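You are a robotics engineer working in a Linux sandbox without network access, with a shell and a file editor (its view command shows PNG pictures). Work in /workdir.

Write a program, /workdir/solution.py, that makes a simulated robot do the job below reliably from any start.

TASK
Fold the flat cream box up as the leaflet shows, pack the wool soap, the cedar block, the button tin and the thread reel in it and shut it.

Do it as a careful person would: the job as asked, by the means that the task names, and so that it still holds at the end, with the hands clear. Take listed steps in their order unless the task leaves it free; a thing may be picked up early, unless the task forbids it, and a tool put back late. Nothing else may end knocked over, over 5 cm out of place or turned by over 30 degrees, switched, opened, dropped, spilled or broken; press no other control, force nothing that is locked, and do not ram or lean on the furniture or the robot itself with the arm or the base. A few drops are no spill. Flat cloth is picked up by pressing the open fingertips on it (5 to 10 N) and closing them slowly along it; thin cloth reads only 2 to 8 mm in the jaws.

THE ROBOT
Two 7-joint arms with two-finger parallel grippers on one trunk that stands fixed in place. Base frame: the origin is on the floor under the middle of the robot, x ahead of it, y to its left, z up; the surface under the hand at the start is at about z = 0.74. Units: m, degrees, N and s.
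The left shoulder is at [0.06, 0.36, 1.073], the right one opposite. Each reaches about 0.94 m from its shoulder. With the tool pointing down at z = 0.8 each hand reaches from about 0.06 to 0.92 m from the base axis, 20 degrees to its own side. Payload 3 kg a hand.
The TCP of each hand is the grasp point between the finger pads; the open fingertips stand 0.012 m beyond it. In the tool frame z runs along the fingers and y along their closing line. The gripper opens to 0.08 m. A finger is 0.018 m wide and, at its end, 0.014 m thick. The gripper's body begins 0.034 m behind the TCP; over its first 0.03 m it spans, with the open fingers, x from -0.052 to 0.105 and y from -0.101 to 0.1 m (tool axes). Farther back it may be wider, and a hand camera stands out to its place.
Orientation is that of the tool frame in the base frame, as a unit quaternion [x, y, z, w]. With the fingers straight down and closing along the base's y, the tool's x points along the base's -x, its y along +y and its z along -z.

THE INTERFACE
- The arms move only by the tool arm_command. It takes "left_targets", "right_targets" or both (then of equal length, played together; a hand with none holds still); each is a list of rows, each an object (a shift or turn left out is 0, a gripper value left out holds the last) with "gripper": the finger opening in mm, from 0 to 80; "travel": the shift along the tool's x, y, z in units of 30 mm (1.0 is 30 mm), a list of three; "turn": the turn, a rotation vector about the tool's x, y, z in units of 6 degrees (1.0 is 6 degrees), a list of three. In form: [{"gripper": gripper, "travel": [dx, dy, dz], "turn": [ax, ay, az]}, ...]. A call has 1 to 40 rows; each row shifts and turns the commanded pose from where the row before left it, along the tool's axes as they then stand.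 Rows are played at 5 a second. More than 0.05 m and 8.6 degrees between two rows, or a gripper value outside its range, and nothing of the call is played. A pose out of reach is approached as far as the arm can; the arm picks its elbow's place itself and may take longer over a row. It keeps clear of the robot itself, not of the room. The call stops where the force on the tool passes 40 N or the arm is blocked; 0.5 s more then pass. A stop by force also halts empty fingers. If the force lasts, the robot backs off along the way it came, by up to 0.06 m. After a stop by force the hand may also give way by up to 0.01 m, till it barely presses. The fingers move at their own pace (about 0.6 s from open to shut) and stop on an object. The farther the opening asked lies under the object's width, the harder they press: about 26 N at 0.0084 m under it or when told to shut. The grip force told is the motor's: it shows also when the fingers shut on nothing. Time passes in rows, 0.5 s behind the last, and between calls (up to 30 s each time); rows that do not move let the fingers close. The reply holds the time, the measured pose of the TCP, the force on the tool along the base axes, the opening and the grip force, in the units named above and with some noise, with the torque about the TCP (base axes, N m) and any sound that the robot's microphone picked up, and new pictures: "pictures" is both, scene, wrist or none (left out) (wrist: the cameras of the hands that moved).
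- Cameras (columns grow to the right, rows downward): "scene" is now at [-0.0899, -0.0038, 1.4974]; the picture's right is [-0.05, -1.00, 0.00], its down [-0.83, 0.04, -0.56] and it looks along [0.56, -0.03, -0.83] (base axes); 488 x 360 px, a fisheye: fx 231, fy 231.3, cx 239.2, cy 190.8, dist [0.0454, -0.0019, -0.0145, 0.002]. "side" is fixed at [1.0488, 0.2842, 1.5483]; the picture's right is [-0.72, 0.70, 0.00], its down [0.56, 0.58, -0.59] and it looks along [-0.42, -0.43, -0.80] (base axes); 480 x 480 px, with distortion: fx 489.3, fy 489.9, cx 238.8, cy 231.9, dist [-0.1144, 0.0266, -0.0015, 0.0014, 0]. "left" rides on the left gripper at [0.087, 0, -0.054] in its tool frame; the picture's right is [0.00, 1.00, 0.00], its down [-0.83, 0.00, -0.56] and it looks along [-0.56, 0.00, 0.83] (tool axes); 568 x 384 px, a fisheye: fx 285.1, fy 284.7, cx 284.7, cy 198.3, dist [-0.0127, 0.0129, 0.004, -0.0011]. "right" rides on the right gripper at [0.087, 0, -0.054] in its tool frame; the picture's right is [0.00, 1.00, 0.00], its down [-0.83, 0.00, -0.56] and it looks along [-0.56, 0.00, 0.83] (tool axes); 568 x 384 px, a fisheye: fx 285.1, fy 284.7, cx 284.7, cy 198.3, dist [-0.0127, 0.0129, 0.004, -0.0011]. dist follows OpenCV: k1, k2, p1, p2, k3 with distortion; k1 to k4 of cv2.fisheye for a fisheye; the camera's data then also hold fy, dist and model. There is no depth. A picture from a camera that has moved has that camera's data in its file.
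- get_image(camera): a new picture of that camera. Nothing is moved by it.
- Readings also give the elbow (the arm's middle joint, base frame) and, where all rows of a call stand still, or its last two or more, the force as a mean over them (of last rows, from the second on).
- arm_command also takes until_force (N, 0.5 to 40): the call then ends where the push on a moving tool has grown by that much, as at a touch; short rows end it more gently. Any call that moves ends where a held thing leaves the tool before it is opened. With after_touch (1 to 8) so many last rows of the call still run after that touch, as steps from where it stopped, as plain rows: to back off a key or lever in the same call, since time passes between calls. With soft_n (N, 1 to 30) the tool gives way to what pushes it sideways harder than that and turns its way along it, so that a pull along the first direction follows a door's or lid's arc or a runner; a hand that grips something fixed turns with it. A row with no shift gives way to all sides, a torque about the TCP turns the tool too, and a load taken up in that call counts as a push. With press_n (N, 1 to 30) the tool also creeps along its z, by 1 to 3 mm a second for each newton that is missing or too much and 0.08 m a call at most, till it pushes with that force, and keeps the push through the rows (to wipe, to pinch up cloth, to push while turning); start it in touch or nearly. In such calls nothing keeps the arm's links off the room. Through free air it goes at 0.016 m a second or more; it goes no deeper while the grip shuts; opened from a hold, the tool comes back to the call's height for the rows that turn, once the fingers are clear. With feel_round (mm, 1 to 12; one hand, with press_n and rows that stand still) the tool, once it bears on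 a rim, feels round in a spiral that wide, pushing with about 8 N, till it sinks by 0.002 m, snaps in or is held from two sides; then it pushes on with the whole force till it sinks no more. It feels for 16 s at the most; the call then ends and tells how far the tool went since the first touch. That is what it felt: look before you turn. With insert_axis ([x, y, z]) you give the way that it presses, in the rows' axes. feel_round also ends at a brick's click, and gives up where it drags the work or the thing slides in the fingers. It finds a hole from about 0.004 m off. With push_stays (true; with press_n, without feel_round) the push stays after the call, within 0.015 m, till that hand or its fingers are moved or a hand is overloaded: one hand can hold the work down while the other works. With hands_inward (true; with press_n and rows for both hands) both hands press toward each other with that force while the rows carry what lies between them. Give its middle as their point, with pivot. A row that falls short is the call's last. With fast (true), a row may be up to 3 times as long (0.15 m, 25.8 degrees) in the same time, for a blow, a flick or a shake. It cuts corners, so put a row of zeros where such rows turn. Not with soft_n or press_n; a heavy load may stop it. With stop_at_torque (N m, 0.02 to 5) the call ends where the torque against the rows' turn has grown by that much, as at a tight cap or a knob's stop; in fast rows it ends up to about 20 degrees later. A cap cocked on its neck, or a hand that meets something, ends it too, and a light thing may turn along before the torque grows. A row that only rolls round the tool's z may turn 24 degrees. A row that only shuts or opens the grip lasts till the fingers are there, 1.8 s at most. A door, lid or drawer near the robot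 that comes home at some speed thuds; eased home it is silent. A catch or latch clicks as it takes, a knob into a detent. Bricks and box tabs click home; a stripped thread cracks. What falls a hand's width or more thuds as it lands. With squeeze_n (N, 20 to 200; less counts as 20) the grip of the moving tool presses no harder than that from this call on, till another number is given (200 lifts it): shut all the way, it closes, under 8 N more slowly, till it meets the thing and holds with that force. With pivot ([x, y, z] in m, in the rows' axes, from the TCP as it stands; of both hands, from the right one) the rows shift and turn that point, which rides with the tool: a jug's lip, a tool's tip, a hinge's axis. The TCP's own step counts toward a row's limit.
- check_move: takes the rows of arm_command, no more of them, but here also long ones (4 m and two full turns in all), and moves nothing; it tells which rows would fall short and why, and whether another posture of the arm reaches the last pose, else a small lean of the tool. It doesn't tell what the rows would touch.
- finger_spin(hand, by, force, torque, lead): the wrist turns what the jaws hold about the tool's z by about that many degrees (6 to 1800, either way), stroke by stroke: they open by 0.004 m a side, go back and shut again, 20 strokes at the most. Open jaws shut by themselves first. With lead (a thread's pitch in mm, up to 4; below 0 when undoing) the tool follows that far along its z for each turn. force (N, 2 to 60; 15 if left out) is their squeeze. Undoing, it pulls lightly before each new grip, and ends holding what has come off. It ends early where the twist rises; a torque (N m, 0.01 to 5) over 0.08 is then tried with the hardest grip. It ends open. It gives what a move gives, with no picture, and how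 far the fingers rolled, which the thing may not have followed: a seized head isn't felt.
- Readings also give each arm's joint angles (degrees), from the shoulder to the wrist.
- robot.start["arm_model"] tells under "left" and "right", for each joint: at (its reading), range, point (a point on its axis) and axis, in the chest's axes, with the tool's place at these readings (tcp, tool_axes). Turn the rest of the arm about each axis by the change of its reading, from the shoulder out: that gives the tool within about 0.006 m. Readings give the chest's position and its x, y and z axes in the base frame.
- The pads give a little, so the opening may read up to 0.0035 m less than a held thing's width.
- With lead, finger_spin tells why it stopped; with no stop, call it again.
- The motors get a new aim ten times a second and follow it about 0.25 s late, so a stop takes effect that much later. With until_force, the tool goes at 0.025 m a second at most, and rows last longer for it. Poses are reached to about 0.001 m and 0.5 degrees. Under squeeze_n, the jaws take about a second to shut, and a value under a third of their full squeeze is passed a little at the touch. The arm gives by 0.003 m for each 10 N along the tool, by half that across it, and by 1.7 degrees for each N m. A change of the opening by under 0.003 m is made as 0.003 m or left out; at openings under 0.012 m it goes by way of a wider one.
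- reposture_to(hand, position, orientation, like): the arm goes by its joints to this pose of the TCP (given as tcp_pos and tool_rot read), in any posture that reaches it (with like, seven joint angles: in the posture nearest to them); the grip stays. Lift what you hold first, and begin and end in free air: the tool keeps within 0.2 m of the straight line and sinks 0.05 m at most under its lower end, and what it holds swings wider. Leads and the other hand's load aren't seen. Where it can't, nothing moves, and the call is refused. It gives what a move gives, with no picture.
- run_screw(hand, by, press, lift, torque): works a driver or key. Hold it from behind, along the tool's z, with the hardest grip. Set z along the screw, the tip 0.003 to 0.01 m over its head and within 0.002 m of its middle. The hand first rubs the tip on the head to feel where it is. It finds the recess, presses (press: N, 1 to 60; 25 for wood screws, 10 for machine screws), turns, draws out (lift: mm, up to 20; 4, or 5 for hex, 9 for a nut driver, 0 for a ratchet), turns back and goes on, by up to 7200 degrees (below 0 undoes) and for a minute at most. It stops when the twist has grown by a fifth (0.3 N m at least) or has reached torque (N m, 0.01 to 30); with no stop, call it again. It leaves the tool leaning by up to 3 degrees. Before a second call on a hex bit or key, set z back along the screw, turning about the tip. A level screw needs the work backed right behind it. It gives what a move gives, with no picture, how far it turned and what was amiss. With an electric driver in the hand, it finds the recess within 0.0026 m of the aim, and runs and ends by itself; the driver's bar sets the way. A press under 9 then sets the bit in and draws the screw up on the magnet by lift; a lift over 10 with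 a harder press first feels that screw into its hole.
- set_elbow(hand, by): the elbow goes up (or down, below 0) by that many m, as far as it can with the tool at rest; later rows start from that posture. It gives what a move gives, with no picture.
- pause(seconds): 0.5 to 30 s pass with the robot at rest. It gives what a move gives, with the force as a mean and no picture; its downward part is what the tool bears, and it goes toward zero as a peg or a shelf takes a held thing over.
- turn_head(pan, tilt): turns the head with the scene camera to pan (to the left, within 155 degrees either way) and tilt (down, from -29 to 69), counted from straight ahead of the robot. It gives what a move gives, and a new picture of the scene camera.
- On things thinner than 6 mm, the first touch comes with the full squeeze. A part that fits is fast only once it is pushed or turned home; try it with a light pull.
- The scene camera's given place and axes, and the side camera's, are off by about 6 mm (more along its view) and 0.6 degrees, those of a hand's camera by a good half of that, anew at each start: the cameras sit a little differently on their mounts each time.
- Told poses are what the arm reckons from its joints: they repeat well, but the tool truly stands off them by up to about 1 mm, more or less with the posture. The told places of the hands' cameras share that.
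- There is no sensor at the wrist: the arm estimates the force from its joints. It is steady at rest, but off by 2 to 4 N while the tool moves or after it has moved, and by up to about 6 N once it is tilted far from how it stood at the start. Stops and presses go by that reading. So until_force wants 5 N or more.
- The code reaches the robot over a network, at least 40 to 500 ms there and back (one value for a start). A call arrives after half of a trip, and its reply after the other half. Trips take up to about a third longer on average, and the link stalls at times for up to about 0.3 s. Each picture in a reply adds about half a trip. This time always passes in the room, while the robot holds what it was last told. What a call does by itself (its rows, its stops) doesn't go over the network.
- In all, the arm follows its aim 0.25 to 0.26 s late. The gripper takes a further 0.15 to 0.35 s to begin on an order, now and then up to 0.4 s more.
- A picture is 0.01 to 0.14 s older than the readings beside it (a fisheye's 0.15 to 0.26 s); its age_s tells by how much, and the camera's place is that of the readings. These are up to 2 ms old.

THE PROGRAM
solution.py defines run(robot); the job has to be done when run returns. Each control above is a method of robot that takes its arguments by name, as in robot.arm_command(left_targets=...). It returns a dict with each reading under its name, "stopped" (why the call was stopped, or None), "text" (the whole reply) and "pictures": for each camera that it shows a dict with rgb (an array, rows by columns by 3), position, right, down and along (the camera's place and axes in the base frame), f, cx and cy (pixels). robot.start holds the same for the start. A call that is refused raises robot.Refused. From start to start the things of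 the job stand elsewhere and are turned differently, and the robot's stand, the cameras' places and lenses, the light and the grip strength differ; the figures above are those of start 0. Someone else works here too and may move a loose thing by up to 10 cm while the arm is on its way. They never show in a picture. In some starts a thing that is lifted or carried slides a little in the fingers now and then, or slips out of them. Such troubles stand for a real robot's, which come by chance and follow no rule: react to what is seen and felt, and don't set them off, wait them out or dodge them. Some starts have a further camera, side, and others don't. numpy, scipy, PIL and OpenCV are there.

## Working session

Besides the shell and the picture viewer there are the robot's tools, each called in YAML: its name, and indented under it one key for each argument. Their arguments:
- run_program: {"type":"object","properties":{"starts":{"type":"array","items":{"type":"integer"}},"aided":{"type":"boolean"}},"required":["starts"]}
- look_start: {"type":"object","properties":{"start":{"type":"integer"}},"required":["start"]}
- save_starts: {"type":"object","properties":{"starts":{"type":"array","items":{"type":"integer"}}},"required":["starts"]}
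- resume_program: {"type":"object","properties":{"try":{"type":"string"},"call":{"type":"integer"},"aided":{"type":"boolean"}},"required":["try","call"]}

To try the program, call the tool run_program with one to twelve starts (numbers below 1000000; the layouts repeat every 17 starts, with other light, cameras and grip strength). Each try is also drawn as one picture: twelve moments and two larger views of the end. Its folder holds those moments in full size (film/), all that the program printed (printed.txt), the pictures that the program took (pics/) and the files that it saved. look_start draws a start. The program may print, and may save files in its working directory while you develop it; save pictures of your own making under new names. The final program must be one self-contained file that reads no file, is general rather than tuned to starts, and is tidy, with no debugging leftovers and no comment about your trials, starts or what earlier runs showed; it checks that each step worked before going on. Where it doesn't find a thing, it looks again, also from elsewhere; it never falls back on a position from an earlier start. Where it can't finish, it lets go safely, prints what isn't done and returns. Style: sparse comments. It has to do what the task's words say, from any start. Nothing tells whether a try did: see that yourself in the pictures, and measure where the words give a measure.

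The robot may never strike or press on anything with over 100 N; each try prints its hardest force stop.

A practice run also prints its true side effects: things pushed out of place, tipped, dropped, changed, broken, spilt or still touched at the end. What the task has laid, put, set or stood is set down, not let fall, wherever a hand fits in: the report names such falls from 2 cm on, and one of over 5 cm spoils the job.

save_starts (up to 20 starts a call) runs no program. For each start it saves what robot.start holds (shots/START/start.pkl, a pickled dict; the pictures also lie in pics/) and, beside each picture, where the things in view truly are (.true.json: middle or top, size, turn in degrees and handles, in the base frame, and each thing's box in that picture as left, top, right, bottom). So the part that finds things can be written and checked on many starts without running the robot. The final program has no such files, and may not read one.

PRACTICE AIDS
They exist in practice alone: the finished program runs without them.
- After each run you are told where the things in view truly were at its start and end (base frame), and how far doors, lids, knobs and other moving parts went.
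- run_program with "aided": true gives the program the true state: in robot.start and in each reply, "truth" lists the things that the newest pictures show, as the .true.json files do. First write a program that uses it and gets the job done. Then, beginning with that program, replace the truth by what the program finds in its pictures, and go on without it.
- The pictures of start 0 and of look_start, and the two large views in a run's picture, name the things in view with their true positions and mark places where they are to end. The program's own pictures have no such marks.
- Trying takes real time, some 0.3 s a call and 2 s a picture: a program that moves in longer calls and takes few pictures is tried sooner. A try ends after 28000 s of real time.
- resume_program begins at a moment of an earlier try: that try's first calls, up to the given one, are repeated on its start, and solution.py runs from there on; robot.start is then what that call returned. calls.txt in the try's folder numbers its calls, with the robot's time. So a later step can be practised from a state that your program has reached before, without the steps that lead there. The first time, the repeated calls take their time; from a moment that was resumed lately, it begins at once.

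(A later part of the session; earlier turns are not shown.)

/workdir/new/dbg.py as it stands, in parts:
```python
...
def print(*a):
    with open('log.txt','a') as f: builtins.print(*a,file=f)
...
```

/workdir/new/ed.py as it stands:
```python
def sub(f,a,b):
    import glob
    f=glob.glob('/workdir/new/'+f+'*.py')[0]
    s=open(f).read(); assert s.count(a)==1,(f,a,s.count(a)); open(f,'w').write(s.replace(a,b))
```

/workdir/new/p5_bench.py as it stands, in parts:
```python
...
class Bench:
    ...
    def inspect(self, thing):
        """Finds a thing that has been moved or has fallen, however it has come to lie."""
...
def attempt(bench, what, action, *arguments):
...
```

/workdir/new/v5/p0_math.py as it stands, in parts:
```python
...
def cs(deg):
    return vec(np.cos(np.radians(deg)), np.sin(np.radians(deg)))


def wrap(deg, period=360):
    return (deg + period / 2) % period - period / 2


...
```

```bash
cd /workdir/new && cat p4*.py p6*.py | head -700
```

```text
# ---------------------------------------------------------------- finding things

CELL = 4.0
GRID = np.stack(np.meshgrid(np.arange(200, 1050, CELL), np.arange(-620, 480, CELL), [0], indexing='ij'), -1)[:, :, 0]


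def cell_of(points):
    return np.round((np.asarray(points)[..., :2] - GRID[0, 0, :2]) / CELL).astype(int)


def paint(polygons, shape=GRID.shape[:2], origin=GRID[0, 0, :2]):
    mask = np.zeros(shape, np.uint8)
    for corners in polygons:
        cv2.fillConvexPoly(mask, cv2.convexHull(np.round((corners[:, :2] - origin) / CELL * 8).astype(np.int32)[:, ::-1]), 1, shift=3)
    return mask


def cast(eye, points, height):
    return eye + (points - eye) * (eye[2] - height) / (eye[2] - points[:, 2:])


def distance_from(mask):
    return CELL * cv2.distanceTransform(1 - mask.astype(np.uint8), cv2.DIST_L2, 5)


def from_above(view, height, solids=()):
    """The picture laid on a level plane, and where it is to be trusted."""
    points = GRID + height * Z
    return view.read(view.project(points)), view.sees_map(points, solids)


def warmth(tones):
    return tones[..., 1] - 0.5 * tones[..., 2]


def box_guesses(view, box, yaws, reach=330):
    """Poses of the box at which its outline best parts pale card from warm wood."""
    height = box.origin[2]
    tones, seen = from_above(view, height)
    middle = seen & (np.abs(GRID[..., :2] - box.origin[:2]).max(-1) < 230)
    wood = warmth(view.wood) if view.wood.any() else np.percentile(warmth(tones)[middle], 80)
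    warm = np.where(seen, np.clip((warmth(tones) - wood) / 0.12 + 0.5, -0.5, 0.5), 0).astype(np.float32)
    rated = []
    for yaw in yaws:
        turned = box.but(turn=yaw - box.yaw)
        centre = turned.world(55 * Y)
        inside = paint([cast(view.eye, corners, height) - centre for corners in turned.corners()], (121, 121), -60 * CELL)
        ring = (distance_from(inside) < 14) & (inside == 0)
        rim = (distance_from(1 - inside) < 14) & (inside > 0)
        score = cv2.filter2D(warm, -1, (ring / ring.sum() - rim / rim.sum()).astype(np.float32))
        score[np.abs(GRID[..., :2] - centre[:2]).max(-1) > reach] = -1
        k = np.unravel_index(score.argmax(), score.shape)
        rated.append((score[k], turned.but(GRID[k] + height * Z - centre)))
    guesses = []
    for _, guess in sorted(rated, key=lambda pair: -pair[0]):
        if all(abs(wrap(guess.yaw - other.yaw)) > 20 for other in guesses):
            guesses.append(guess)
    return guesses[:3]


def wood_tone(view, box):
    tones, seen = from_above(view, box.origin[2], solids=box.solids())
    gap = distance_from(paint(box.corners()))
    tones = tones[seen & (gap > 8) & (gap < 90)]
    if len(tones) < 50:
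        return None
    return np.median(tones[warmth(tones) > np.percentile(warmth(tones), 40)], 0)


class Table:
    """The bare part of the table: its near edge, its left edge and the foot of the leaflet."""

    def __init__(self, view, box, covered):
        self.height = box.origin[2]
        tones = from_above(view, self.height)[0]
        off, sheen = cv2.blur(tones, (2, 2)) - wood_tone(view, box), 0
        for _ in range(4):
            wood = (warmth(off) - sheen > -0.085) & (warmth(off) - sheen < 0.15) & (off[..., 0] > -1)
            bare = cv2.morphologyEx((wood | covered).astype(np.uint8), cv2.MORPH_OPEN, np.ones((3, 3)))
            labels = cv2.connectedComponents(bare, connectivity=4)[1]
            bare = labels == labels[tuple(cell_of(box.origin))]
            sheen = (GRID + Z) @ np.linalg.lstsq(GRID[bare & ~covered] + Z, warmth(off)[bare & ~covered], rcond=None)[0]
        bare = cv2.morphologyEx(bare.astype(np.uint8), cv2.MORPH_CLOSE, np.ones((3, 3))) > 0
        xs, ys = GRID[:, 0, 0], GRID[0, :, 1]
        beside = (ys > box.origin[1] - 200) & (ys < box.origin[1] + 50)
        self.near = np.median(xs[bare[:, beside].argmax(0)])
        rows = (xs > self.near + 30) & (xs < 950)
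        self.left = np.percentile(ys[::-1][bare[rows, ::-1].argmax(1)], 30)
        rows = (xs > self.near + 140) & (xs < self.near + 470)
        stops = ~bare[rows] & (ys < self.left - 350)
        x, y = xs[rows], ys[::-1][stops[:, ::-1].argmax(1)]
        i, j = np.triu_indices(len(x), 15)
        self.slope = np.median((y[j] - y[i]) / (x[j] - x[i]))
        self.offset = np.median(y - self.slope * x)
        on_top = (GRID[..., 0] > self.near + 12) & (GRID[..., 1] < self.left - 12)
        self.free = distance_from(on_top & ~bare)
        self.top = on_top & (GRID[..., 1] > self.foot(GRID[..., 0]))

    def foot(self, x):
        return self.offset + self.slope * x

    def leaflet_gap(self, points):
        """Distance in front of the leaflet, which leans away from its foot."""
        rise = np.clip(points[:, 2] - self.height, 0, None)
        return np.maximum(0.8 * (points[:, 1] - self.foot(points[:, 0]) + 0.7 * rise), rise - 270)


Tip = collections.namedtuple('Tip', 'turn angle middle')


def tipped_axes(yaw, turn, angle):
    """The axes of a thing that leans by angle toward the bearing turn from its length."""
    return Rotation.from_euler('ZYZ', np.transpose([yaw + turn, angle, -turn]), degrees=True).as_matrix()


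class Thing:
    """One of the things to pack; its colour is rated against the wood, and a share of its top lacks it."""

    def __init__(self, name, size, is_round, plain, slot, colour):
        self.name, self.size, self.round, self.plain, self.colour = name, vec(*size), is_round, plain, colour
        self.slot, self.place, self.yaw, self.tip = vec(*slot, CARD), None, 0.0, None
        self.sure = 0.16 if plain == 1 else 0.42
        self.snags, self.stations = [], []

    @property
    def radius(self):
        return self.size[0] / 2 if self.round else np.linalg.norm(self.size[:2]) / 2

    def rate(self, tones):
        return self.colour(tones[..., 1], tones[..., 2])

    def level(self, height, yaw, share=1):
        ring = cs(np.arange(0, 360, 18)).T if self.round else vec((1, -1), (-1, -1), (-1, 2 * share - 1), (1, 2 * share - 1))
        return np.c_[ring * self.size[:2] / 2, np.full(len(ring), height)] @ rot(Z, yaw).T

    def corners(self, yaw):
        return np.vstack([self.level(0, yaw), self.level(self.size[2], yaw)])

    def body(self):
        """Its corners as it lies, from the spot under its middle."""
        if not self.tip:
            return self.corners(self.yaw)
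        return (self.corners(0) - self.size * Z / 2) @ tipped_axes(self.yaw, *self.tip[:2]).T + self.tip.middle * Z

    def skin(self):
        """Points 4 mm apart on the coloured part of its surface, about its middle, and their normals."""
        half = self.size / 2
        xs, ys, zs = (np.linspace(2 - h, h - 2, round(h / 2)) for h in half)
        if self.round:
            rim = [(half[0] * out, out) for out in cs(np.arange(0, 360, np.degrees(4 / half[0]))).T]
        else:
            rim = [((s * half[0], y), (s, 0)) for s in SIDES for y in ys] + [((x, s * half[1]), (0, s)) for s in SIDES for x in xs]
        faces = [((*point, z), (*out, 0)) for point, out in rim for z in zs]
        faces += [((x, y, s * half[2]), s * Z) for s, plain in ((1, self.plain), (-1, int(self.plain))) for x in xs for y in ys
                  if np.hypot(x, y) < self.radius and y > (2 * plain - 1) * half[1]]
        return np.array(faces).swapaxes(0, 1)

    def solid(self):
        sides = cs(self.yaw + np.arange(0, 360, 45 if self.round else 90)).T
        normals = np.vstack([np.c_[sides, np.zeros(len(sides))], Z])
        return normals, ((self.body() + self.place) @ normals.T).max(0)

    def template(self, eye, yaw, cell):
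        """Its coloured part less its surroundings, and its plain part, as cast from the eye on the level of its middle."""
        def shadow(points):
            fine = paint([cast(eye, points, self.size[2] / 2) * 3 * CELL / cell], (3 * n, 3 * n), -CELL * (3 * n - 1) / 2)
            return fine.reshape(n, 3, n, 3).mean((1, 3))

        n = 2 * int(64 / cell) + 1
        whole = shadow(self.corners(yaw))
        coloured = whole * (1 - shadow(self.level(self.size[2], yaw, self.plain))) if self.plain else whole
        around = cv2.dilate(whole, cv2.getStructuringElement(cv2.MORPH_ELLIPSE, (2 * int(7 / cell) + 1,) * 2)) - coloured
        parts = coloured / (coloured.sum() + 1) - around / around.sum(), (whole - coloured) / whole.sum()
        return np.float32(parts), coloured.sum() * cell ** 2

    def match(self, views, near, reach, cell, yaws, solids=()):
        """The best place and yaw within reach of near, and how well the best view bears them out."""
        steps = cell * np.arange(-int(reach / cell) - int(64 / cell), int(reach / cell) + int(64 / cell) + 1)
        points = near + np.stack(np.meshgrid(steps, steps, self.size[2] / 2, indexing='ij'), -1)[:, :, 0]
        scores, proofs, hints, weights = [], [], [], []
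        for view in views:
            tones = view.read(view.project(points))
            glare = ramp(tones[..., 0], 5.3, 5.45)
            seen = view.sees_map(points, solids)
            colour = np.float32(self.rate(tones - view.wood) * seen)
            rating = np.float32((np.maximum(colour, glare / 2) - 0.5) * seen)
            pale = np.float32(ramp(-warmth(tones - view.wood), 0.04, 0.16) * seen * (not self.round))
            templates = [self.template(view.eye - near, yaw, cell) for yaw in yaws]
            scores.append([cv2.matchTemplate(rating, parts[0], cv2.TM_CCORR) for parts, _ in templates])
            proofs.append(np.minimum(scores[-1], [2 * cv2.matchTemplate(colour, parts[0], cv2.TM_CCORR) for parts, _ in templates]))
            hints.append([cv2.matchTemplate(pale, parts[1], cv2.TM_CCORR) for parts, _ in templates])
            weights.append(templates[0][1] * (view.eye - near)[2] / np.linalg.norm(view.eye - near) ** 3)
        proof = np.max(proofs, 0)
        total = np.tensordot(weights, scores + 0.6 * np.array(hints) + (proof > self.sure / 2), 1)
        k, i, j = np.unravel_index(total.argmax(), total.shape)
        return near + cell * (vec(i, j, 0) - int(reach / cell) * (X + Y)), yaws[k], proof[k, i, j]

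    def fit(self, views, near, reach, solids=()):
        turns = [0] if self.round else np.arange(0, 360 if self.plain else 180, 15)
        place, yaw, _ = self.match(views, near, reach, 3, turns, solids)
        return self.match(views, place, 6, 1, [0] if self.round else yaw + np.arange(-14, 15, 2), solids)

    def search(self, views, height, allowed, solids=()):
        """Tries the spots of the table that show most of its colour."""
        total, seen_by = 0, 0.01
        for view in views:
            tones, seen = from_above(view, height + self.size[2] / 2, solids=solids)
            rating = self.rate(tones - view.wood) * seen
            total = total + cv2.blur(rating, (7, 7)) - 1.3 * cv2.blur(rating, (31, 31))
            seen_by = seen_by + seen
        total, found = total / seen_by * allowed, []
        for _ in range(4):
            near = GRID[np.unravel_index(total.argmax(), total.shape)] + height * Z
            total[np.linalg.norm(GRID[..., :2] - near[:2], axis=2) < 45] = 0
            found.append(self.fit(views, near, 27, solids))
        return max(found, key=lambda guess: guess[2])

    def fit_tipped(self, views, near, solids):
        """Place, yaw and tip, in any attitude, at which its surface covers most of its colour, and the share that does."""
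        def lie(x, y, gap, yaw, turn, angle):
            R = tipped_axes(yaw, turn, angle)
            return R, np.transpose([x, y, np.maximum(gap, 0) - (R @ corners.T)[..., 2, :].min(-1)])

        def cover(guesses):
            R, middle = lie(*guesses)
            places, facing = points @ R.swapaxes(1, 2) + middle[:, None], normals @ R.swapaxes(1, 2)
            cell = tuple(np.moveaxis(np.clip(np.round((places - space[0, 0, 0]) / 4), 0, 39).astype(int), -1, 0))
            coloured = whole = 0
            for view, rating, seen in zip(views, ratings, sights):
                toward = view.eye - near - places
                area = np.maximum((facing * toward).sum(2), 0) / np.linalg.norm(toward, axis=2) ** 3 * seen[cell]
                coloured = coloured + (area * view.read(view.project(near + places), rating)).sum(1)
                whole = whole + area.sum(1)
            return (0.2 + self.sure / 2) * whole - coloured, coloured / (whole + 1e-4)

        def solve(gap, turn, angles):
            bounds = (-40, 40), (-40, 40), (-10, gap), (0, 360), (turn, turn), angles
            return differential_evolution(lambda guesses: cover(guesses)[0], bounds, strategy='rand1bin', maxiter=80, popsize=12,
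                                          tol=0, seed=0, polish=False, vectorized=True, updating='deferred')

        (points, normals), corners = self.skin(), self.corners(0) - self.size * Z / 2
        space = np.moveaxis(4 * np.indices((40, 40, 40)), 0, -1) + (-78, -78, 4)
        ratings = [np.float32(self.rate(view.tones - view.wood)) for view in views]
        sights = [view.sees(near + space.reshape(-1, 3), solids).reshape(space.shape[:3]) for view in views]
        flat = [solve(6, 0, angles) for angles in ((0, 1), (179, 180))]
        free = [solve(45, turn, (-180, 180)) for turn in ([0] if self.round else [0, 90])]
        best = min([(1.06 * run.fun, *run.x) for run in flat] + [(run.fun, *run.x) for run in free])[1:]
        (R, middle), (gap, yaw, turn, angle) = lie(*best), best[2:]
        propped = gap_to(solids, near + middle + points @ R.T) < 6
        tipped = abs(wrap(angle, 180)) > (12 if propped else 30) or propped and gap > 10
        return near + middle * (1, 1, 0), yaw, Tip(int(turn), angle, middle[2]) if tipped else None, cover(vec(best).T)[1][0]


def ramp(value, low, high):
    return np.clip((value - low) / (high - low), 0, 1)


def make_things():
    return [Thing('wool soap', (56, 36, 19), False, 0.33, (36, -9),
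                  lambda red, blue: ramp(-red, 0.19, 0.28) * ramp(blue, 0.13, 0.22)),
            Thing('cedar block', (55, 32, 18), False, 0, (-36, -12),
                  lambda red, blue: ramp(red, 0.12, 0.22) * ramp(-red, -0.6, -0.48) * ramp(blue + 0.4 * red, -0.08, -0.02)),
            Thing('button tin', (42, 42, 18), True, 0, (-31, 33),
                  lambda red, blue: ramp(-red, 0.15, 0.25) * ramp(-red - blue, 0.15, 0.3)),
            Thing('thread reel', (32, 32, 21), True, 1, (32, 35),
                  lambda red, blue: ramp(red, 0.35, 0.6) * ramp(blue, -0.2, -0.1))]


# ---------------------------------------------------------------- carrying things

WORK_ZONES = ((163, -135, 230), (90, -235, 385))


class Grasp:
    """A way to hold a thing: the hand, its camera's bearing from the thing's length, and its lean.

    A tipped thing is set down with another lean, which lays it flat or nearly so.
    """

    def __init__(self, thing, h, turn, tilt, slack):
        self.thing, self.hand, self.turn, self.tilt = thing, h, turn, tilt
        self.width = thing.size[int(abs(wrap(turn, 180)) < 45)]
        skew = 0 if thing.round else abs(wrap(turn, 90))
        self.opening = min(80, self.width + slack + 0.6 * skew)
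        self.rise, flat = 0, tilt
        if thing.tip:
            angle = thing.tip.angle * cs(turn - thing.tip.turn)[0]
            depths = thing.size[[2, thing.tip.turn // 90]] / 2 / (np.abs(cs(angle)) + 1e-6)
            self.rise, flat = thing.tip.middle + depths.min() - thing.size[2], wrap(tilt - angle + 14, 180) - 14
        self.last_tilt = np.clip(flat, -47, 19)
        self.cost = abs(tilt) + 1.2 * skew + 0.3 * self.width - 5 * slack + 1.5 * abs(flat - self.last_tilt)

    def pose(self, place, yaw, last=False):
        camera, (tilt, rise) = rot(Z, yaw + self.turn) @ X, (self.last_tilt, 0) if last else (self.tilt, self.rise)
        R = lean(camera, tilt) @ upright(camera)
        return place + (5 + rise + np.abs(cs(tilt)) @ (8, 8.5)) * Z - 4 * R[:, 2], R

    def strain(self, pose):
        """How awkward a pose is for the arm."""
        room, turn = leeway({self.hand: pose}), bearing(self.hand, pose[1])
        reach = pose[0] - SHOULDER[self.hand]
        inward = np.degrees(np.arctan2(-reach @ OUTWARD[self.hand], reach[0]))
        if room < 6 or not -112 - min(inward, 30) < turn < 140:
            return np.inf
        return 0.4 * max(0, 45 - room) - 0.01 * room + 0.03 * abs(turn)


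def hover(pose, distance=80):
    return pose[0] - distance * pose[1][:, 2], pose[1]


def level_with(pose, other):
    return up(pose, other[0][2] - pose[0][2])


def find_way(bench, grasp, goal, yaw):
    """The hand's poses on the lowest clear way to above the goal, or None."""
    thing, box = grasp.thing, bench.box
    x, y, _ = box.local(thing.place)
    aside = np.sign(x) * max(abs(x), 175)
    for lift in (10, 28, 49):
        for vias in ([], [(x, 20)], [(aside, y), (aside, 20)]):
            poses = [grasp.pose(box.world((*via, lift)), thing.yaw) for via in [(x, y)] + vias]
            poses += [level_with(grasp.pose(goal, yaw, last), poses[0]) for last in (False, True)]
            rows = bench.arms.path(grasp.hand, poses, 8, poses[0])
            body = (thing.body() + box.world((x, y, lift)) - poses[0][0]) @ poses[0][1]
            if (max(map(grasp.strain, poses)) < np.inf and bench.gap(np.vstack([body @ R.T + p for p, R in rows]), thing) > 4.5
                    and bench.clearance(grasp.hand, rows[::2], grasp.width, thing) > 6):
                return poses[1:]


def rated_grasps(bench, thing, packing):
    """The grasps that the thing can be taken with where it lies, each with its cost."""
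    turns = range(0, 180, 30) if thing.round else [0] if packing else (0, 15, 30, 72, 90, 108, 150, 165)
    turns = [thing.tip.turn] if thing.tip else turns
    tilts = (0, -10, -19, 10) + (() if packing else (-29, -38, -47, 19))
    for h, turn, tilt in itertools.product(HANDS, np.r_[turns, np.add(turns, 180)], tilts):
        for slack in (22, 10):
            grasp = Grasp(thing, h, turn, tilt, slack)
            start = grasp.pose(thing.place, thing.yaw)
            cost = grasp.cost + grasp.strain(start) + 12 * sum(start[1][:, 0] @ camera > 0.8 for camera in thing.snags)
            room = bench.clearance(h, [start], grasp.opening, thing) if cost < np.inf else 0
            if room > slack / 11 and bench.clearance(h, [hover(start, 45), hover(start), up(hover(start), 60)], 80, thing) > 2:
                yield cost + 2 * max(0, 15 - room), grasp
                break


def plan_carry(bench, thing, goals, cameras=None, suits=None):
    """The easiest way to the first goal that has one; cameras tells, by hand, how the hand may face there."""
    grasps = list(rated_grasps(bench, thing, bool(cameras)))
    for goal in goals:
        options = []
        for cost, grasp in grasps:
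            if cameras:
                yaws = [np.degrees(np.arctan2(c[1], c[0])) - grasp.turn for c in cameras[grasp.hand]]
            else:
                yaws = thing.yaw + vec(0, -30, 30, -60, 60, -90, 90)
            for yaw in yaws:
                askew = 0.03 * abs(wrap(yaw - thing.yaw)) + 0.25 * abs(wrap(yaw, 180)) * (not thing.round)
                options.append((cost + askew + grasp.strain(grasp.pose(goal, yaw, True)), grasp, yaw))
        clear = ((grasp, yaw) for cost, grasp, yaw in sorted(options, key=lambda option: option[0]) if cost < np.inf
                 and bench.clearance(grasp.hand, [grasp.pose(goal, yaw, True)], 0 if cameras else grasp.opening, thing) > 2
                 and (not suits or suits(*goal, yaw)))
        for grasp, yaw in itertools.islice(clear, 6):
            way = find_way(bench, grasp, goal, yaw)
            if way:
                return goal, yaw, grasp, way


def sight(bench, thing, views, reach):
    """Finds a thing anew; tells whether it was about where it was expected."""
    def unmoved():
        thing.yaw = yaw + wrap(thing.yaw - yaw, 180) * (not thing.round)
        return np.linalg.norm(thing.place - place) < 14 and abs(thing.yaw - yaw) < 18

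    place, yaw = thing.place, thing.yaw
    thing.place, thing.yaw, quality = thing.fit(views, place, reach, bench.solids(thing) + bench.box.solids())
    if quality > thing.sure and unmoved():
        return True
    thing.place, thing.yaw = place, yaw
    bench.inspect(thing)
    return not thing.tip and unmoved()


def carry(bench, thing, goal, yaw, grasp, way):
    """Takes a thing to goal; after any mishap it only finds out where and how the thing then lies."""
    arms, h, above = bench.arms, grasp.hand, hover(grasp.pose(thing.place, thing.yaw))
    thing.snags.append(above[1][:, 0])
    bench.fly({**IDLE, h: above})
    if not thing.tip and not sight(bench, thing, bench.pictures([h]), 110):
        return
    if np.linalg.norm(arms.aim[h][0] - above[0]) > 10:
        bench.fly({**IDLE, h: above})
    start, end = grasp.pose(thing.place, thing.yaw), grasp.pose(goal, yaw, True)
    arms.go(h, hover(start, 45), hover(start, 45), step=15, grip=grasp.opening)
    if arms.go(h, start, step=5, until_force=12):
        arms.go(h, hover(start), step=15)
        return bench.inspect(thing)
    arms.go(h, start, grip=0)
    try:
        if arms.opening(h) < 12:
            raise Failed('nothing in the fingers')
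        arms.go(h, level_with(start, way[0]), step=10, carrying=True)
        arms.go(h, *way, step=22, carrying=True)
        thing.snags = []
    except Failed as trouble:
        print('%s: %s' % (thing.name, trouble))
    if arms.opening(h) > 12:
        arms.go(h, level_with(arms.aim[h], up(end, -1)), step=5, until_force=8, carrying=True)
    arrived = not thing.tip and np.linalg.norm(arms.pose(h)[0] - end[0]) < 5
    thing.place, thing.yaw = goal + (arms.aim[h][0] - end[0]) * (1, 1, 0), yaw * (not thing.round)
    arms.go(h, arms.aim[h], grip=max(arms.opening(h), grasp.width) + 8)
    arms.go(h, hover(arms.aim[h]), step=14)
    arms.go(h, arms.aim[h], grip=80)
    if arrived:
        sight(bench, thing, bench.pictures([h]), 60)
    else:
        bench.inspect(thing)


def plan_drag(bench, thing):
    """The hand, and its poses at both ends of a pull with the outer edge of one fingertip."""
    axes, half, options = rot(Z, thing.yaw), thing.size / 2, []
    for h, turn, tilt, inset in itertools.product(HANDS, (-40, -30, -20, 20, 30, 40), (-38, -46, -52), (16, 12, 9)):
        back, finger = unit((SHOULDER[h] - thing.place) * (1, 1, 0)), np.sign(turn)
        camera = rot(Z, turn) @ -back
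        spot = axes @ (np.clip(back @ axes * (1 if thing.round else 3), -1, 1) * (half - inset)) + thing.size * Z
        R = rot(camera, 10 * finger) @ lean(camera, tilt) @ upright(camera)
        start = thing.place + spot - R @ vec(-8, 52 * finger, TIP), R
        end = start[0] - (stretch(thing.place) - 820) * X, R
        reach, room = leeway({h: start}), bench.clearance(h, [start, end], 80, thing)
        if min(reach, room) > -8 and bench.table.top[tuple(cell_of(thing.place + end[0] - start[0]))]:
            options.append((min(reach, 6) + 0.5 * min(room, 12) + 0.7 * inset + 0.2 * tilt, (h, start, end)))
    if not options:
        raise Failed('the %s is out of reach' % thing.name)
    return max(options, key=lambda option: option[0])[1]


def drag(bench, thing):
    """Draws a thing that lies beyond every grasp nearer under a fingertip."""
    arms, (h, start, end) = bench.arms, plan_drag(bench, thing)
    bench.fly({**IDLE, h: up(end, 60)})
    seen_at = thing.place
    if not sight(bench, thing, bench.pictures([h]), 110) or np.linalg.norm(arms.aim[h][0] - up(end, 60)[0]) > 10:
        return
    start = start[0] + thing.place - seen_at, start[1]
    for height, step in ((12, 10), (-3, 3)):
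        with contextlib.suppress(OutOfReach):
            arms.go(h, up(start, height), up(start, height), step=step)
    arms.go(h, up(end, -3), step=5)
    arms.go(h, up(end, 15), hover(up(end, 15)), step=10)
    thing.place = thing.place + end[0] - start[0]
    sight(bench, thing, bench.pictures([h]), 60)


def zone(box, half_width, low, high):
    return box.world([(x, y, 0) for x in (-half_width, half_width) for y in (low, high)])


def set_aside(bench, thing, blocked, wanted, suits=None):
    """Takes a thing to a free spot of the table near wanted, if it can to a place and yaw that suit."""
    table, xy = bench.table, GRID[..., :2]
    free = (blocked > thing.radius + 6) & (distance_from(~table.top) > 28) & (table.free > 60)
    free &= xy[..., 1] > table.foot(xy[..., 0]) + 80
    free &= stretch(GRID) < 830
    for other in bench.things:
        free &= (other is thing) | (np.linalg.norm(xy - other.place[:2], axis=2) > thing.radius + other.radius + 32)
    spots = []
    for near in [wanted] * 8 + [thing.place] * 6:
        if free.any():
            spots.append(GRID[free][np.linalg.norm(xy[free] - near[:2], axis=1).argmin()] + bench.box.origin * Z)
            free &= np.linalg.norm(xy - spots[-1][:2], axis=2) > 40
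    plan = suits and plan_carry(bench, thing, spots, suits=suits) or plan_carry(bench, thing, spots)
    if plan:
        carry(bench, thing, *plan)
    elif stretch(thing.place) > 845:
        drag(bench, thing)
    else:
        raise Failed('there is no way to move the ' + thing.name)


def work_place(bench):
    """Where the blank should lie for both hands to get at all its edges."""
    table = bench.table
    for x in np.arange(np.clip(table.near + 232, 570, 630), 555, -3):
        if bench.front == 'left':
            yaw, wanted, low, high = 180, 55, table.foot(x - 60) + 397, table.left - 85
        else:
            yaw, wanted, low, high = 0, -55, table.foot(x) + 275, table.left - 160
        y = np.clip(wanted, low, high) if low < high else max(high, low - 8)
        far_ears = {h: vec(x + 91, y, 0) + 98 * OUTWARD[h] for h in HANDS}
        if all(np.linalg.norm((far_ears[h] - SHOULDER[h])[:2]) < 744 for h in HANDS):
            break
    return bench.box.but((vec(x, y, 0) - bench.box.origin) * (1, 1, 0), wrap(yaw - bench.box.yaw))


def slide_path(box, goal):
    n = int(max(np.linalg.norm(goal.origin - box.origin) / 4, abs(goal.yaw - box.yaw))) + 1
    return [box.but((goal.origin - box.origin) * k / n, (goal.yaw - box.yaw) * k / n) for k in range(n + 1)]


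def clear_way(bench, goal, things):
    """Moves the things out of the box's way to goal, and out of the hands' way there."""
    swept = [corners for box in slide_path(bench.box, goal) for corners in box.corners()]
    blocked = distance_from(paint(swept + [zone(goal, *limits) for limits in WORK_ZONES]))
    for moves in range(16):
        in_way = [thing for thing in things if blocked[tuple(cell_of(thing.place))] < thing.radius - 3]
        if not in_way:
            return moves
        attempt(bench, 'clearing the way', set_aside, bench, in_way[0], blocked, in_way[0].place)
    raise Failed('the things could not be moved out of the way')


def slide_blank(bench, goal):
    """Slides the blank under the fingertips of both hands, which also feel the table's height."""
    arms, force = bench.arms, 18
    spots = {bench.front: vec(0, -40, CARD), bench.back: vec(0, 160, CARD)}

    def press(h, box):
        return box.pose(spots[h], upright(bench.side(h)))

    bench.fly({h: up(press(h, bench.box), 25) for h in HANDS})
    arms.both({h: [arms.loaded(h, press(h, bench.box), force * Z)] * 3 for h in HANDS}, step=3)
    height = np.mean([arms.pose(h)[0][2] for h in HANDS]) - TIP - CARD
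    bench.box.origin[2] = goal.origin[2] = np.clip(height, bench.box.origin[2] - 2, bench.box.origin[2] + 2)
    path = slide_path(bench.box, goal)
    friction = {h: 0.4 * force * unit(press(h, bench.box)[0] - press(h, goal)[0]) for h in HANDS}
    arms.play({h: [arms.loaded(h, press(h, box), force * Z + friction[h]) for box in path] for h in HANDS})
    bench.box = goal


def arrange(bench):
    clear_way(bench, work_place(bench), bench.things)
    for _ in range(14):
        bench.notice_moves(bench.look(55), bench.things)
        goal = work_place(bench)
        if clear_way(bench, goal, bench.things):
            continue
        off = np.abs(goal.origin - bench.box.origin)
        if off[0] < 8 and off[1] < 5 and abs(goal.yaw - bench.box.yaw) < 3:
            return
        attempt(bench, 'sliding the blank', slide_blank, bench, goal)
    raise Failed('the blank does not slide to its work place')
```

```bash
cd /workdir/new && python3 - <<'E'
from ed import sub
sub('p6', """            self.rise, flat = thing.tip.middle + depths.min() - thing.size[2], wrap(tilt - angle + 14, 180) - 14
""", """            depth = thing.size[2] / 2 - 4 * cs(angle)[1] ** 2 if thing.round else depths.min()
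            self.rise, flat = thing.tip.middle + depth - thing.size[2], wrap(tilt - angle + 14, 180) - 14
""")
E
cat > extra.py <<'E'
def tin(bench):
    t=bench.things[2]; bench.inspect(t); print('TRUE',bench.robot.T[t.name])
    for k in range(2):
        attempt(bench,'tin',pack_thing,bench,t); print('TRUE',bench.robot.T[t.name])
STAGES=[tin]
E
./bld 174_start156 543 tin tin; cat extra.plain; cat p8*.py | head -120
```

```text
STAGES=[s for _,s in STEPS]


# ---------------------------------------------------------------- packing and shutting

def lid_point(back, lid, along_lid, flap=None, along_flap=0):
    """(y, z) of a point on the outer face of the lid, or of its flap."""
    point = vec(BACK_Y, CARD / 2) + 39.8 * cs(back) + along_lid * cs(back + lid)
    if flap is None:
        return point + CARD / 2 * cs(back + lid - 90)
    return point + along_flap * cs(back + lid + flap) + CARD / 2 * cs(back + lid + flap - 90)


class Lid:
    """The back hand works the lid while the front hand holds the box down by its rim."""

    OPENING, TILT = 60, 30
    OVER = ((5, 105), (15, 100), (25, 95), (35, 88), (45, 80), (54, 74))

    def __init__(self, bench):
        self.bench, self.arms, self.box = bench, bench.arms, bench.box
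        self.hand, self.holder = bench.back, bench.front
        self.R = upright(toward_robot(self.box))
        self.angle = self.box.angles['back wall'] + self.box.angles['lid'] - 90
        # Under a lid that has been bent before, the back wall leans out, and has to be taken farther down.
        self.start = max(self.angle, 60 if self.box.angles['lid'] < 20 else 66)
        self.rim = self.box.pose(vec(0, -66.5, 42), lean(-Y, 44) @ upright(-Y), vec(8.5, 0, TIP))

    def hold(self):
        come_down(self.bench, self.holder, self.rim, 70)
        self.arms.go(self.holder, self.arms.loaded(self.holder, self.rim, 21 * Z), step=4)
        self.check_hold(2.5)

    def check_hold(self, lag):
        if self.arms.lag(self.holder)[2] < lag:
            raise Failed('the rim is not under the fingers')

    def on_flap(self, angle, out=0, height=14):
        tilt = np.interp(angle, [0, 25, 90], [15, 12, -32])
        point = vec(BACK_Y, CARD / 2) + 161.5 * cs(angle) + height * cs(90 - tilt) + out * cs(-tilt)
        return self.box.pose(vec(0, *point), lean(Y, tilt) @ self.R)

    def raise_back(self):
        """Swings the lid up by its flap and holds it there till the back wall's crease has set."""
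        arms, h, start = self.arms, self.hand, max(self.box.angles['back wall'], 0)
        self.hold()
        come_down(self.bench, h, self.on_flap(start, 6, 24), 44)
        arms.go(h, self.on_flap(start, 6, 16), self.on_flap(start) + (24,), self.on_flap(start) + (0,), step=12)
        arms.go(h, *map(self.on_flap, np.linspace(start, 80, 20)))
        arms.wait(15)
        arms.go(h, *map(self.on_flap, np.linspace(76, 50, 7)))
        arms.go(h, self.on_flap(50), grip=50)
        arms.go(h, self.on_flap(50, 0, 70), step=15)

    def behind(self, point, opening, inner=False):
        """The back hand with the outer or inner edge of its forward fingertip at (y, z)."""
        corner = outer_corner(self.R, -Y, opening - 2 * FINGER * inner)
        return self.box.pose(vec(0, *point), lean(Y, self.TILT) @ self.R, corner) + (opening,)

    def astride(self, lid, back=68, opening=OPENING):
        """One finger holds the back wall upright, and the other bears on the lid."""
        inner = 90 - lid <= self.TILT
        y = back - (self.OPENING + FINGER * (not inner)) * cs(self.TILT)[0]
        c, s = cs(90 - lid)
        return self.behind((y, 41.3 + (CARD / 2 + (BACK_Y - y) * s) / c), opening, inner)

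    def before(self, point, tilt=26):
        return self.box.pose(vec(0, *point), lean(-Y, tilt) @ upright(-Y), vec(-8.5, 0, TIP))

    def tuck(self, lid, flap, along, ahead):
        return self.before(lid_point(90, lid, 121, flap, along) + (ahead, 0))

    def away(self, back, lid):
        return up(self.behind(lid_point(back, lid, 215), 0), 30)

    def bring_over(self):
        arms, h, back, lid = self.arms, self.hand, self.box.angles['back wall'], self.box.angles['lid']
        if self.angle < 55:
            arms.glide({h: [self.away(back, lid), self.behind(lid_point(back - 7, lid, 175), 0)]})
            along = np.interp(lid, *zip(*self.OVER))
            # A low lid is taken near its end, or the hand's body would come down on the flap.
            arms.go(h, *[self.behind(lid_point(angle, lid, along + np.interp(angle + lid, [35, 75], [12, 0])), 0)
                         for angle in np.linspace(back - 7, 85, 6)], step=20)
            arms.go(h, *[self.behind(lid_point(90, np.clip(lid, angle, 54), min(along, radius)), 80)
                         for angle, radius in self.OVER], step=12)
            arms.go(h, *[self.astride(np.interp(opening, [70, 80], [self.start + 3, 63]), 70, opening)
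                         for opening in (80, 75, 70, 65, 60, 60, 60)], step=5)
        else:
            come_down(self.bench, h, self.astride(self.angle - 2, 77), self.OPENING)
            arms.go(h, self.astride(self.start, 77), self.astride(self.start + 3, 70), step=5)
        self.check_hold(1.2)

    def tuck_in(self):
        """The front hand keeps the flap bent while the lid comes down, till its tip is inside the box."""
        arms, h, holder, start = self.arms, self.hand, self.holder, self.start
        along = np.interp(start, [60, 77, 80], [18, 14, 11])
        arms.go(holder, up(self.rim, 2), self.before((-85, 58), 40), self.before((-90, 258 - 2 * start), 28),
                self.tuck(start, -50, 34, 0), step=12)
        arms.go(holder, *[self.tuck(start, flap, along + max(10 - flap, 0) / 4, np.interp(flap, [70, 95, 100], [0, 2, 3.5]))
                          for flap in (-25, 10, 40, 55, 70, 85, 95, 100)], step=6)
        for lid, lead, along in ((65, 2.5, 17), (70, 3, 16), (74, 3.5, 15), (77, 4, 14), (80, 4.5, 11)):
            if lid > start:
                give = np.clip((arms.lag(h) - arms.lag(holder)) @ self.box.axes @ Y, 3.5, 8)
                arms.play({h: line(arms.aim[h], self.astride(lid + lead), 1.5),
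                           holder: line(arms.aim[holder], self.tuck(lid, 100, along, give), 3)})
        arms.go(holder, self.before((-60, 54)), self.before((-85, 62), 30), step=4)

    def press(self, lid):
        arms, h = self.arms, self.hand
        arms.go(h, self.astride(88), self.astride(lid + 1.5), step=2)
        arms.go(h, up(self.astride(lid), -min(arms.lag(h)[2], 5)))
        arms.wait(10)
        arms.go(h, self.astride(90, 71), self.astride(80, 74), step=2)
        arms.go(h, up(arms.aim[h], 80), step=8)

    def close(self):
        self.hold()
        try:
            self.bring_over()
            if self.angle < 81:
                self.tuck_in()
```

resume_program:
  try: "174_start156"
  call: 543
  aided: true

```text
start 156: the program ran to its end; ended at 977 s after 70 calls; force stops 0; side effects: none; picture: runs/186_start156/film.png
truly, at the start (base frame, m): flat cream box middle [0.524, -0.079, 0.741], turned 169.0 degrees; wool soap middle [0.826, -0.003, 0.749], turned -10.0 degrees; flat cream box inside top [0.524, -0.081, 0.743], turned 169.0 degrees; cedar block middle [0.705, -0.22, 0.749], turned 149.0 degrees; button tin middle [0.36, -0.013, 0.749], turned -80.0 degrees; thread reel middle [0.336, -0.148, 0.75], turned 123.0 degrees; flat cream box inner wall middle [0.55, 0.05, 0.741], turned to 0.0 degrees (shut 90.0, open 0.0); flat cream box lid middle [0.491, -0.243, 0.741], turned to -0.0 degrees (shut 90.0, open 0.0); flat cream box lid flap middle [0.476, -0.318, 0.741], turned to 0.0 degrees (shut 90.0, open 0.0); flat cream box wall top middle [0.545, 0.028, 0.741], turned to -0.0 degrees (shut 90.0, open 0.0); flat cream box left lid wing middle [0.58, -0.264, 0.741], turned to 0.0 degrees (shut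 90.0, open 0.0); flat cream box right lid wing middle [0.401, -0.228, 0.741], turned to 0.0 degrees (shut 90.0, open 0.0); flat cream box back wall middle [0.507, -0.164, 0.741], turned to -0.0 degrees (shut 90.0, open 0.0); flat cream box right front ear middle [0.442, 0.026, 0.741], turned to -0.0 degrees (shut 90.0, open 0.0); flat cream box front wall middle [0.541, 0.005, 0.741], turned to -0.0 degrees (shut 90.0, open 0.0); flat cream box left back ear middle [0.606, -0.183, 0.741], turned to 0.0 degrees (shut 90.0, open 0.0)
truly, at the end (base frame, m): flat cream box middle [0.577, 0.015, 0.741], turned -178.0 degrees; wool soap middle [0.539, 0.022, 0.752], turned 2.0 degrees; flat cream box inside top [0.577, 0.013, 0.743], turned -178.0 degrees; cedar block middle [0.613, 0.029, 0.752], turned -178.0 degrees; button tin middle [0.61, -0.018, 0.752], turned 113.0 degrees; thread reel middle [0.546, -0.022, 0.753], turned 61.0 degrees; flat cream box left back ear middle [0.638, -0.047, 0.761], turned to 90.0 degrees (shut 90.0, open 0.0); flat cream box left side middle [0.659, 0.017, 0.761], turned to 88.3 degrees (shut 90.0, open 0.0); flat cream box back wall middle [0.579, -0.069, 0.752], turned to 31.9 degrees (shut 90.0, open 0.0); flat cream box wall top middle [0.575, 0.078, 0.781], turned to 80.7 degrees (shut 90.0, open 0.0); flat cream box left lid wing middle [0.657, -0.129, 0.809], turned to 96.1 degrees (shut 90.0, open 0.0); flat cream box right back ear middle [0.519, -0.051, 0.761], turned to 87.4 degrees (shut 90.0, open 0.0); flat cream box inner wall middle [0.575, 0.074, 0.762], turned to 98.1 degrees (shut 90.0, open 0.0); flat cream box lid middle [0.582, -0.137, 0.796], turned to 0.9 degrees (shut 90.0, open 0.0); flat cream box front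 wall middle [0.575, 0.082, 0.761], turned to 89.3 degrees (shut 90.0, open 0.0); flat cream box right side middle [0.495, 0.012, 0.761], turned to 88.7 degrees (shut 90.0, open 0.0)
truly, parts that move: flat cream box inner wall turns from 90 (shut) to 0 (open) degrees: 0 at the start, 0 to 98.1 on the way, 98.1 at the end; flat cream box lid turns from 90 (shut) to 0 (open) degrees: -0 at the start, -0 to 2 on the way, 0.9 at the end; flat cream box lid flap turns from 90 (shut) to 0 (open) degrees: 0 at the start, 0 to 44.7 on the way, 44.7 at the end; flat cream box wall top turns from 90 (shut) to 0 (open) degrees: -0 at the start, -0 to 80.7 on the way, 80.7 at the end; flat cream box left lid wing turns from 90 (shut) to 0 (open) degrees: 0 at the start, 0 to 96.1 on the way, 96.1 at the end; flat cream box right lid wing turns from 90 (shut) to 0 (open) degrees: 0 at the start, 0 to 96.3 on the way, 96.3 at the end; flat cream box back wall turns from 90 (shut) to 0 (open) degrees: -0 at the start, -0 to 35 on the way, 31.9 at the end; flat cream box right front ear turns from 90 (shut) to 0 (open) degrees: -0 at the start, -0 to -0 on the way, -0 at the end
```

```bash
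cd /workdir/new && cp extra.plain extra.py && ./fin && cp ../solution.py final_v6.py && mkdir -p v6 && cp p*.py v6/
```

```text
unused: ['_', '__init__']
fit_box {'fix'}
2043 lines; longest 134 ; triple blanks 0
[]
```

run_program:
  starts: [158,159,160,161,162,163,164,165,166,170,171,173]

```text
start 158: the program ran to its end; ended at 918 s after 569 calls; force stops 0; side effects: none; picture: runs/187_start158/film.png
truly, at the start (base frame, m): flat cream box middle [0.611, 0.008, 0.741], turned 154.0 degrees; wool soap middle [0.883, 0.084, 0.749], turned 78.0 degrees; flat cream box inside top [0.61, 0.006, 0.743], turned 154.0 degrees; cedar block middle [0.776, -0.058, 0.749], turned 86.0 degrees; button tin middle [0.377, -0.031, 0.749], turned -28.0 degrees; thread reel middle [0.403, 0.071, 0.75], turned -82.0 degrees; flat cream box right front ear middle [0.558, 0.131, 0.741], turned to -0.0 degrees (shut 90.0, open 0.0); flat cream box inner wall middle [0.668, 0.126, 0.741], turned to 0.0 degrees (shut 90.0, open 0.0); flat cream box wall top middle [0.659, 0.106, 0.741], turned to -0.0 degrees (shut 90.0, open 0.0); flat cream box front wall middle [0.649, 0.085, 0.741], turned to -0.0 degrees (shut 90.0, open 0.0); flat cream box right side middle [0.52, 0.052, 0.741], turned to 0.0 degrees (shut 90.0, open 0.0); flat cream box left lid wing middle [0.618, -0.185, 0.741], turned to 0.0 degrees (shut 90.0, open 0.0); flat cream box left back ear middle [0.664, -0.113, 0.741], turned to 0.0 degrees (shut 90.0, open 0.0); flat cream box right back ear middle [0.483, -0.025, 0.741], turned to 0.0 degrees (shut 90.0, open 0.0); box leaflet middle [0.647, -0.451, 0.873], turned -179.0 degrees; flat cream box left front ear middle [0.74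, 0.042, 0.741], turned to -0.0 degrees (shut 90.0, open 0.0)
truly, at the end (base frame, m): flat cream box middle [0.581, 0.053, 0.741], turned 178.0 degrees; wool soap middle [0.941, 0.054, 0.749], turned 76.0 degrees; flat cream box inside top [0.58, 0.051, 0.743], turned 178.0 degrees; cedar block middle [0.616, 0.064, 0.752], turned -2.0 degrees; button tin middle [0.377, -0.031, 0.749], turned -28.0 degrees; thread reel middle [0.384, 0.072, 0.75], turned -82.0 degrees; box leaflet middle [0.647, -0.451, 0.873], turned -179.0 degrees; flat cream box lid flap middle [0.574, -0.148, 0.85], turned to 44.9 degrees (shut 90.0, open 0.0); flat cream box left lid wing middle [0.651, -0.092, 0.813], turned to 96.5 degrees (shut 90.0, open 0.0); flat cream box lid middle [0.576, -0.096, 0.8], turned to 0.4 degrees (shut 90.0, open 0.0); flat cream box wall top middle [0.583, 0.117, 0.781], turned to 80.6 degrees (shut 90.0, open 0.0); flat cream box right lid wing middle [0.5, -0.087, 0.813], turned to 94.4 degrees (shut 90.0, open 0.0); flat cream box front wall middle [0.583, 0.12, 0.761], turned to 89.3 degrees (shut 90.0, open 0.0); flat cream box inner wall middle [0.582, 0.113, 0.762], turned to 98.2 degrees (shut 90.0, open 0.0); flat cream box left front ear middle [0.64, 0.115, 0.762], turned to 89.5 degrees (shut 90.0, open 0.0); flat cream box right front ear middle [0.525, 0.118, 0.761], turned to 89.5 degrees (shut 90.0, open 0.0)
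truly, parts that move: flat cream box right front ear turns from 90 (shut) to 0 (open) degrees: -0 at the start, -46.5 to 159 on the way, 89.5 at the end; flat cream box inner wall turns from 90 (shut) to 0 (open) degrees: 0 at the start, 0 to 106.5 on the way, 98.2 at the end; flat cream box wall top turns from 90 (shut) to 0 (open) degrees: -0 at the start, -0 to 98.3 on the way, 80.6 at the end; flat cream box front wall turns from 90 (shut) to 0 (open) degrees: -0 at the start, -0 to 90.2 on the way, 89.3 at the end; flat cream box right side turns from 90 (shut) to 0 (open) degrees: 0 at the start, 0 to 150.9 on the way, 89.6 at the end; flat cream box left lid wing turns from 90 (shut) to 0 (open) degrees: 0 at the start, 0 to 161.6 on the way, 96.5 at the end; flat cream box left back ear turns from 90 (shut) to 0 (open) degrees: 0 at the start, -28.1 to 151.7 on the way, 87 at the end; flat cream box right back ear turns from 90 (shut) to 0 (open) degrees: 0 at the start, -46.4 to 156.8 on the way, 89.7 at the end
wool soap: nothing in the fingers
fetching the wool soap: the wool soap is out of reach
fetching the wool soap: the wool soap is out of reach
fetching the wool soap: the wool soap is out of reach
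fetching the wool soap: the wool soap is out of reach
fetching the wool soap: the wool soap is out of reach
packing the wool soap: the wool soap is out of reach
packing the wool soap: the wool soap is out of reach
packing the wool soap: the wool soap is out of reach
packing the wool soap: the wool soap is out of reach
packing the wool soap: the wool soap is out of reach
packing the wool soap: the wool soap is out of reach
packing the wool soap: the wool soap is out of reach
packing the wool soap: the wool soap is out of reach
packing the wool soap: the wool soap is out of reach
packing the wool soap: the wool soap is out of reach
packing the wool soap: the wool soap is out of reach
packing the wool soap: the wool soap is out of reach
packing the wool soap: the wool soap is out of reach
packing the wool soap: the wool soap is out of reach
packing the wool soap: the wool soap is out of reach
packing the wool soap: the wool soap is out of reach
packing the wool soap: the wool soap is out of reach
packing the wool soap: the wool soap is out of reach
packing the wool soap: the wool soap is out of reach
packing the wool soap: the wool soap is out of reach
packing the wool soap: the wool soap is out of reach
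packing the wool soap: the wool soap is out of reach
packing the wool soap: the wool soap is out of reach
Stopped: the wool soap is not in the box. Not done: packing, shutting the lid.

start 159: the program ran to its end; ended at 901 s after 537 calls; force stops 0; side effects: none; picture: runs/187_start159/film.png
truly, at the start (base frame, m): flat cream box middle [0.642, 0.014, 0.741], turned 157.0 degrees; wool soap middle [0.834, 0.102, 0.749], turned 171.0 degrees; flat cream box inside top [0.641, 0.012, 0.743], turned 157.0 degrees; cedar block middle [0.825, -0.099, 0.749], turned 134.0 degrees; button tin middle [0.393, 0.032, 0.749], turned 109.0 degrees; thread reel middle [0.484, 0.082, 0.75], turned 93.0 degrees; box leaflet middle [0.616, -0.431, 0.873], turned -165.0 degrees; flat cream box lid flap middle [0.547, -0.211, 0.741], turned to 0.0 degrees (shut 90.0, open 0.0); flat cream box left lid wing middle [0.66, -0.178, 0.741], turned to 0.0 degrees (shut 90.0, open 0.0); flat cream box lid middle [0.577, -0.141, 0.741], turned to -0.0 degrees (shut 90.0, open 0.0); flat cream box left back ear middle [0.702, -0.105, 0.741], turned to 0.0 degrees (shut 90.0, open 0.0); flat cream box right lid wing middle [0.492, -0.107, 0.741], turned to 0.0 degrees (shut 90.0, open 0.0); flat cream box back wall middle [0.609, -0.066, 0.741], turned to -0.0 degrees (shut 90.0, open 0.0); flat cream box right front ear middle [0.583, 0.133, 0.741], turned to -0.0 degrees (shut 90.0, open 0.0); flat cream box right side middle [0.549, 0.053, 0.741], turned to 0.0 degrees (shut 90.0, open 0.0); flat cream box right back ear middle [0.516, -0.026, 0.741], turned to 0.0 degrees (shut 90.0, open 0.0)
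truly, at the end (base frame, m): flat cream box middle [0.583, 0.053, 0.741], turned 178.0 degrees; wool soap middle [0.548, 0.064, 0.752], turned 178.0 degrees; flat cream box inside top [0.583, 0.052, 0.743], turned 178.0 degrees; cedar block middle [0.619, 0.064, 0.752], turned -1.0 degrees; button tin middle [0.612, 0.017, 0.752], turned 107.0 degrees; thread reel middle [0.549, 0.019, 0.753], turned 91.0 degrees; box leaflet middle [0.616, -0.431, 0.873], turned -165.0 degrees; flat cream box wall top middle [0.585, 0.117, 0.781], turned to 80.4 degrees (shut 90.0, open 0.0); flat cream box front wall middle [0.585, 0.12, 0.761], turned to 89.3 degrees (shut 90.0, open 0.0); flat cream box inner wall middle [0.585, 0.113, 0.762], turned to 98.4 degrees (shut 90.0, open 0.0); flat cream box lid flap middle [0.585, 0.109, 0.764], turned to 85.5 degrees (shut 90.0, open 0.0); flat cream box left front ear middle [0.643, 0.115, 0.761], turned to 89.5 degrees (shut 90.0, open 0.0); flat cream box right front ear middle [0.528, 0.119, 0.761], turned to 89.5 degrees (shut 90.0, open 0.0); flat cream box lid middle [0.583, 0.046, 0.78], turned to 93.8 degrees (shut 90.0, open 0.0)
truly, parts that move: flat cream box lid flap turns from 90 (shut) to 0 (open) degrees: 0 at the start, 0 to 107 on the way, 85.5 at the end; flat cream box left lid wing turns from 90 (shut) to 0 (open) degrees: 0 at the start, 0 to 161 on the way, 95.2 at the end; flat cream box lid turns from 90 (shut) to 0 (open) degrees: -0 at the start, -0 to 93.8 on the way, 93.8 at the end; flat cream box left back ear turns from 90 (shut) to 0 (open) degrees: 0 at the start, -33.7 to 153.7 on the way, 89.2 at the end; flat cream box right lid wing turns from 90 (shut) to 0 (open) degrees: 0 at the start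, 0 to 156.9 on the way, 92.9 at the end; flat cream box back wall turns from 90 (shut) to 0 (open) degrees: -0 at the start, -0.1 to 90.7 on the way, 86.8 at the end; flat cream box right front ear turns from 90 (shut) to 0 (open) degrees: -0 at the start, -50.7 to 157.1 on the way, 89.5 at the end; flat cream box right side turns from 90 (shut) to 0 (open) degrees: 0 at the start, 0 to 152 on the way, 90.1 at the end

start 160: the program ran to its end; ended at 933 s after 534 calls; force stops 1, the hardest at 40 N; side effects: none; picture: runs/187_start160/film.png
truly, at the start (base frame, m): flat cream box middle [0.593, 0.107, 0.741], turned -180.0 degrees; wool soap middle [0.833, -0.011, 0.749], turned 116.0 degrees; flat cream box inside top [0.593, 0.105, 0.743], turned -180.0 degrees; cedar block middle [0.814, 0.106, 0.749], turned -40.0 degrees; button tin middle [0.41, 0.187, 0.749], turned -52.0 degrees; thread reel middle [0.399, -0.024, 0.75], turned 178.0 degrees; box leaflet middle [0.584, -0.37, 0.873], turned -174.0 degrees; flat cream box lid flap middle [0.595, -0.137, 0.741], turned to 0.0 degrees (shut 90.0, open 0.0); flat cream box right lid wing middle [0.503, -0.063, 0.741], turned to 0.0 degrees (shut 90.0, open 0.0); flat cream box lid middle [0.594, -0.06, 0.741], turned to -0.0 degrees (shut 90.0, open 0.0); flat cream box inner wall middle [0.592, 0.239, 0.741], turned to -0.0 degrees (shut 90.0, open 0.0); flat cream box wall top middle [0.592, 0.216, 0.741], turned to -0.0 degrees (shut 90.0, open 0.0); flat cream box front wall middle [0.592, 0.193, 0.741], turned to -0.0 degrees (shut 90.0, open 0.0); flat cream box left lid wing middle [0.685, -0.062, 0.741], turned to 0.0 degrees (shut 90.0, open 0.0); flat cream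 box right front ear middle [0.491, 0.194, 0.741], turned to 0.0 degrees (shut 90.0, open 0.0); flat cream box back wall middle [0.593, 0.021, 0.741], turned to -0.0 degrees (shut 90.0, open 0.0)
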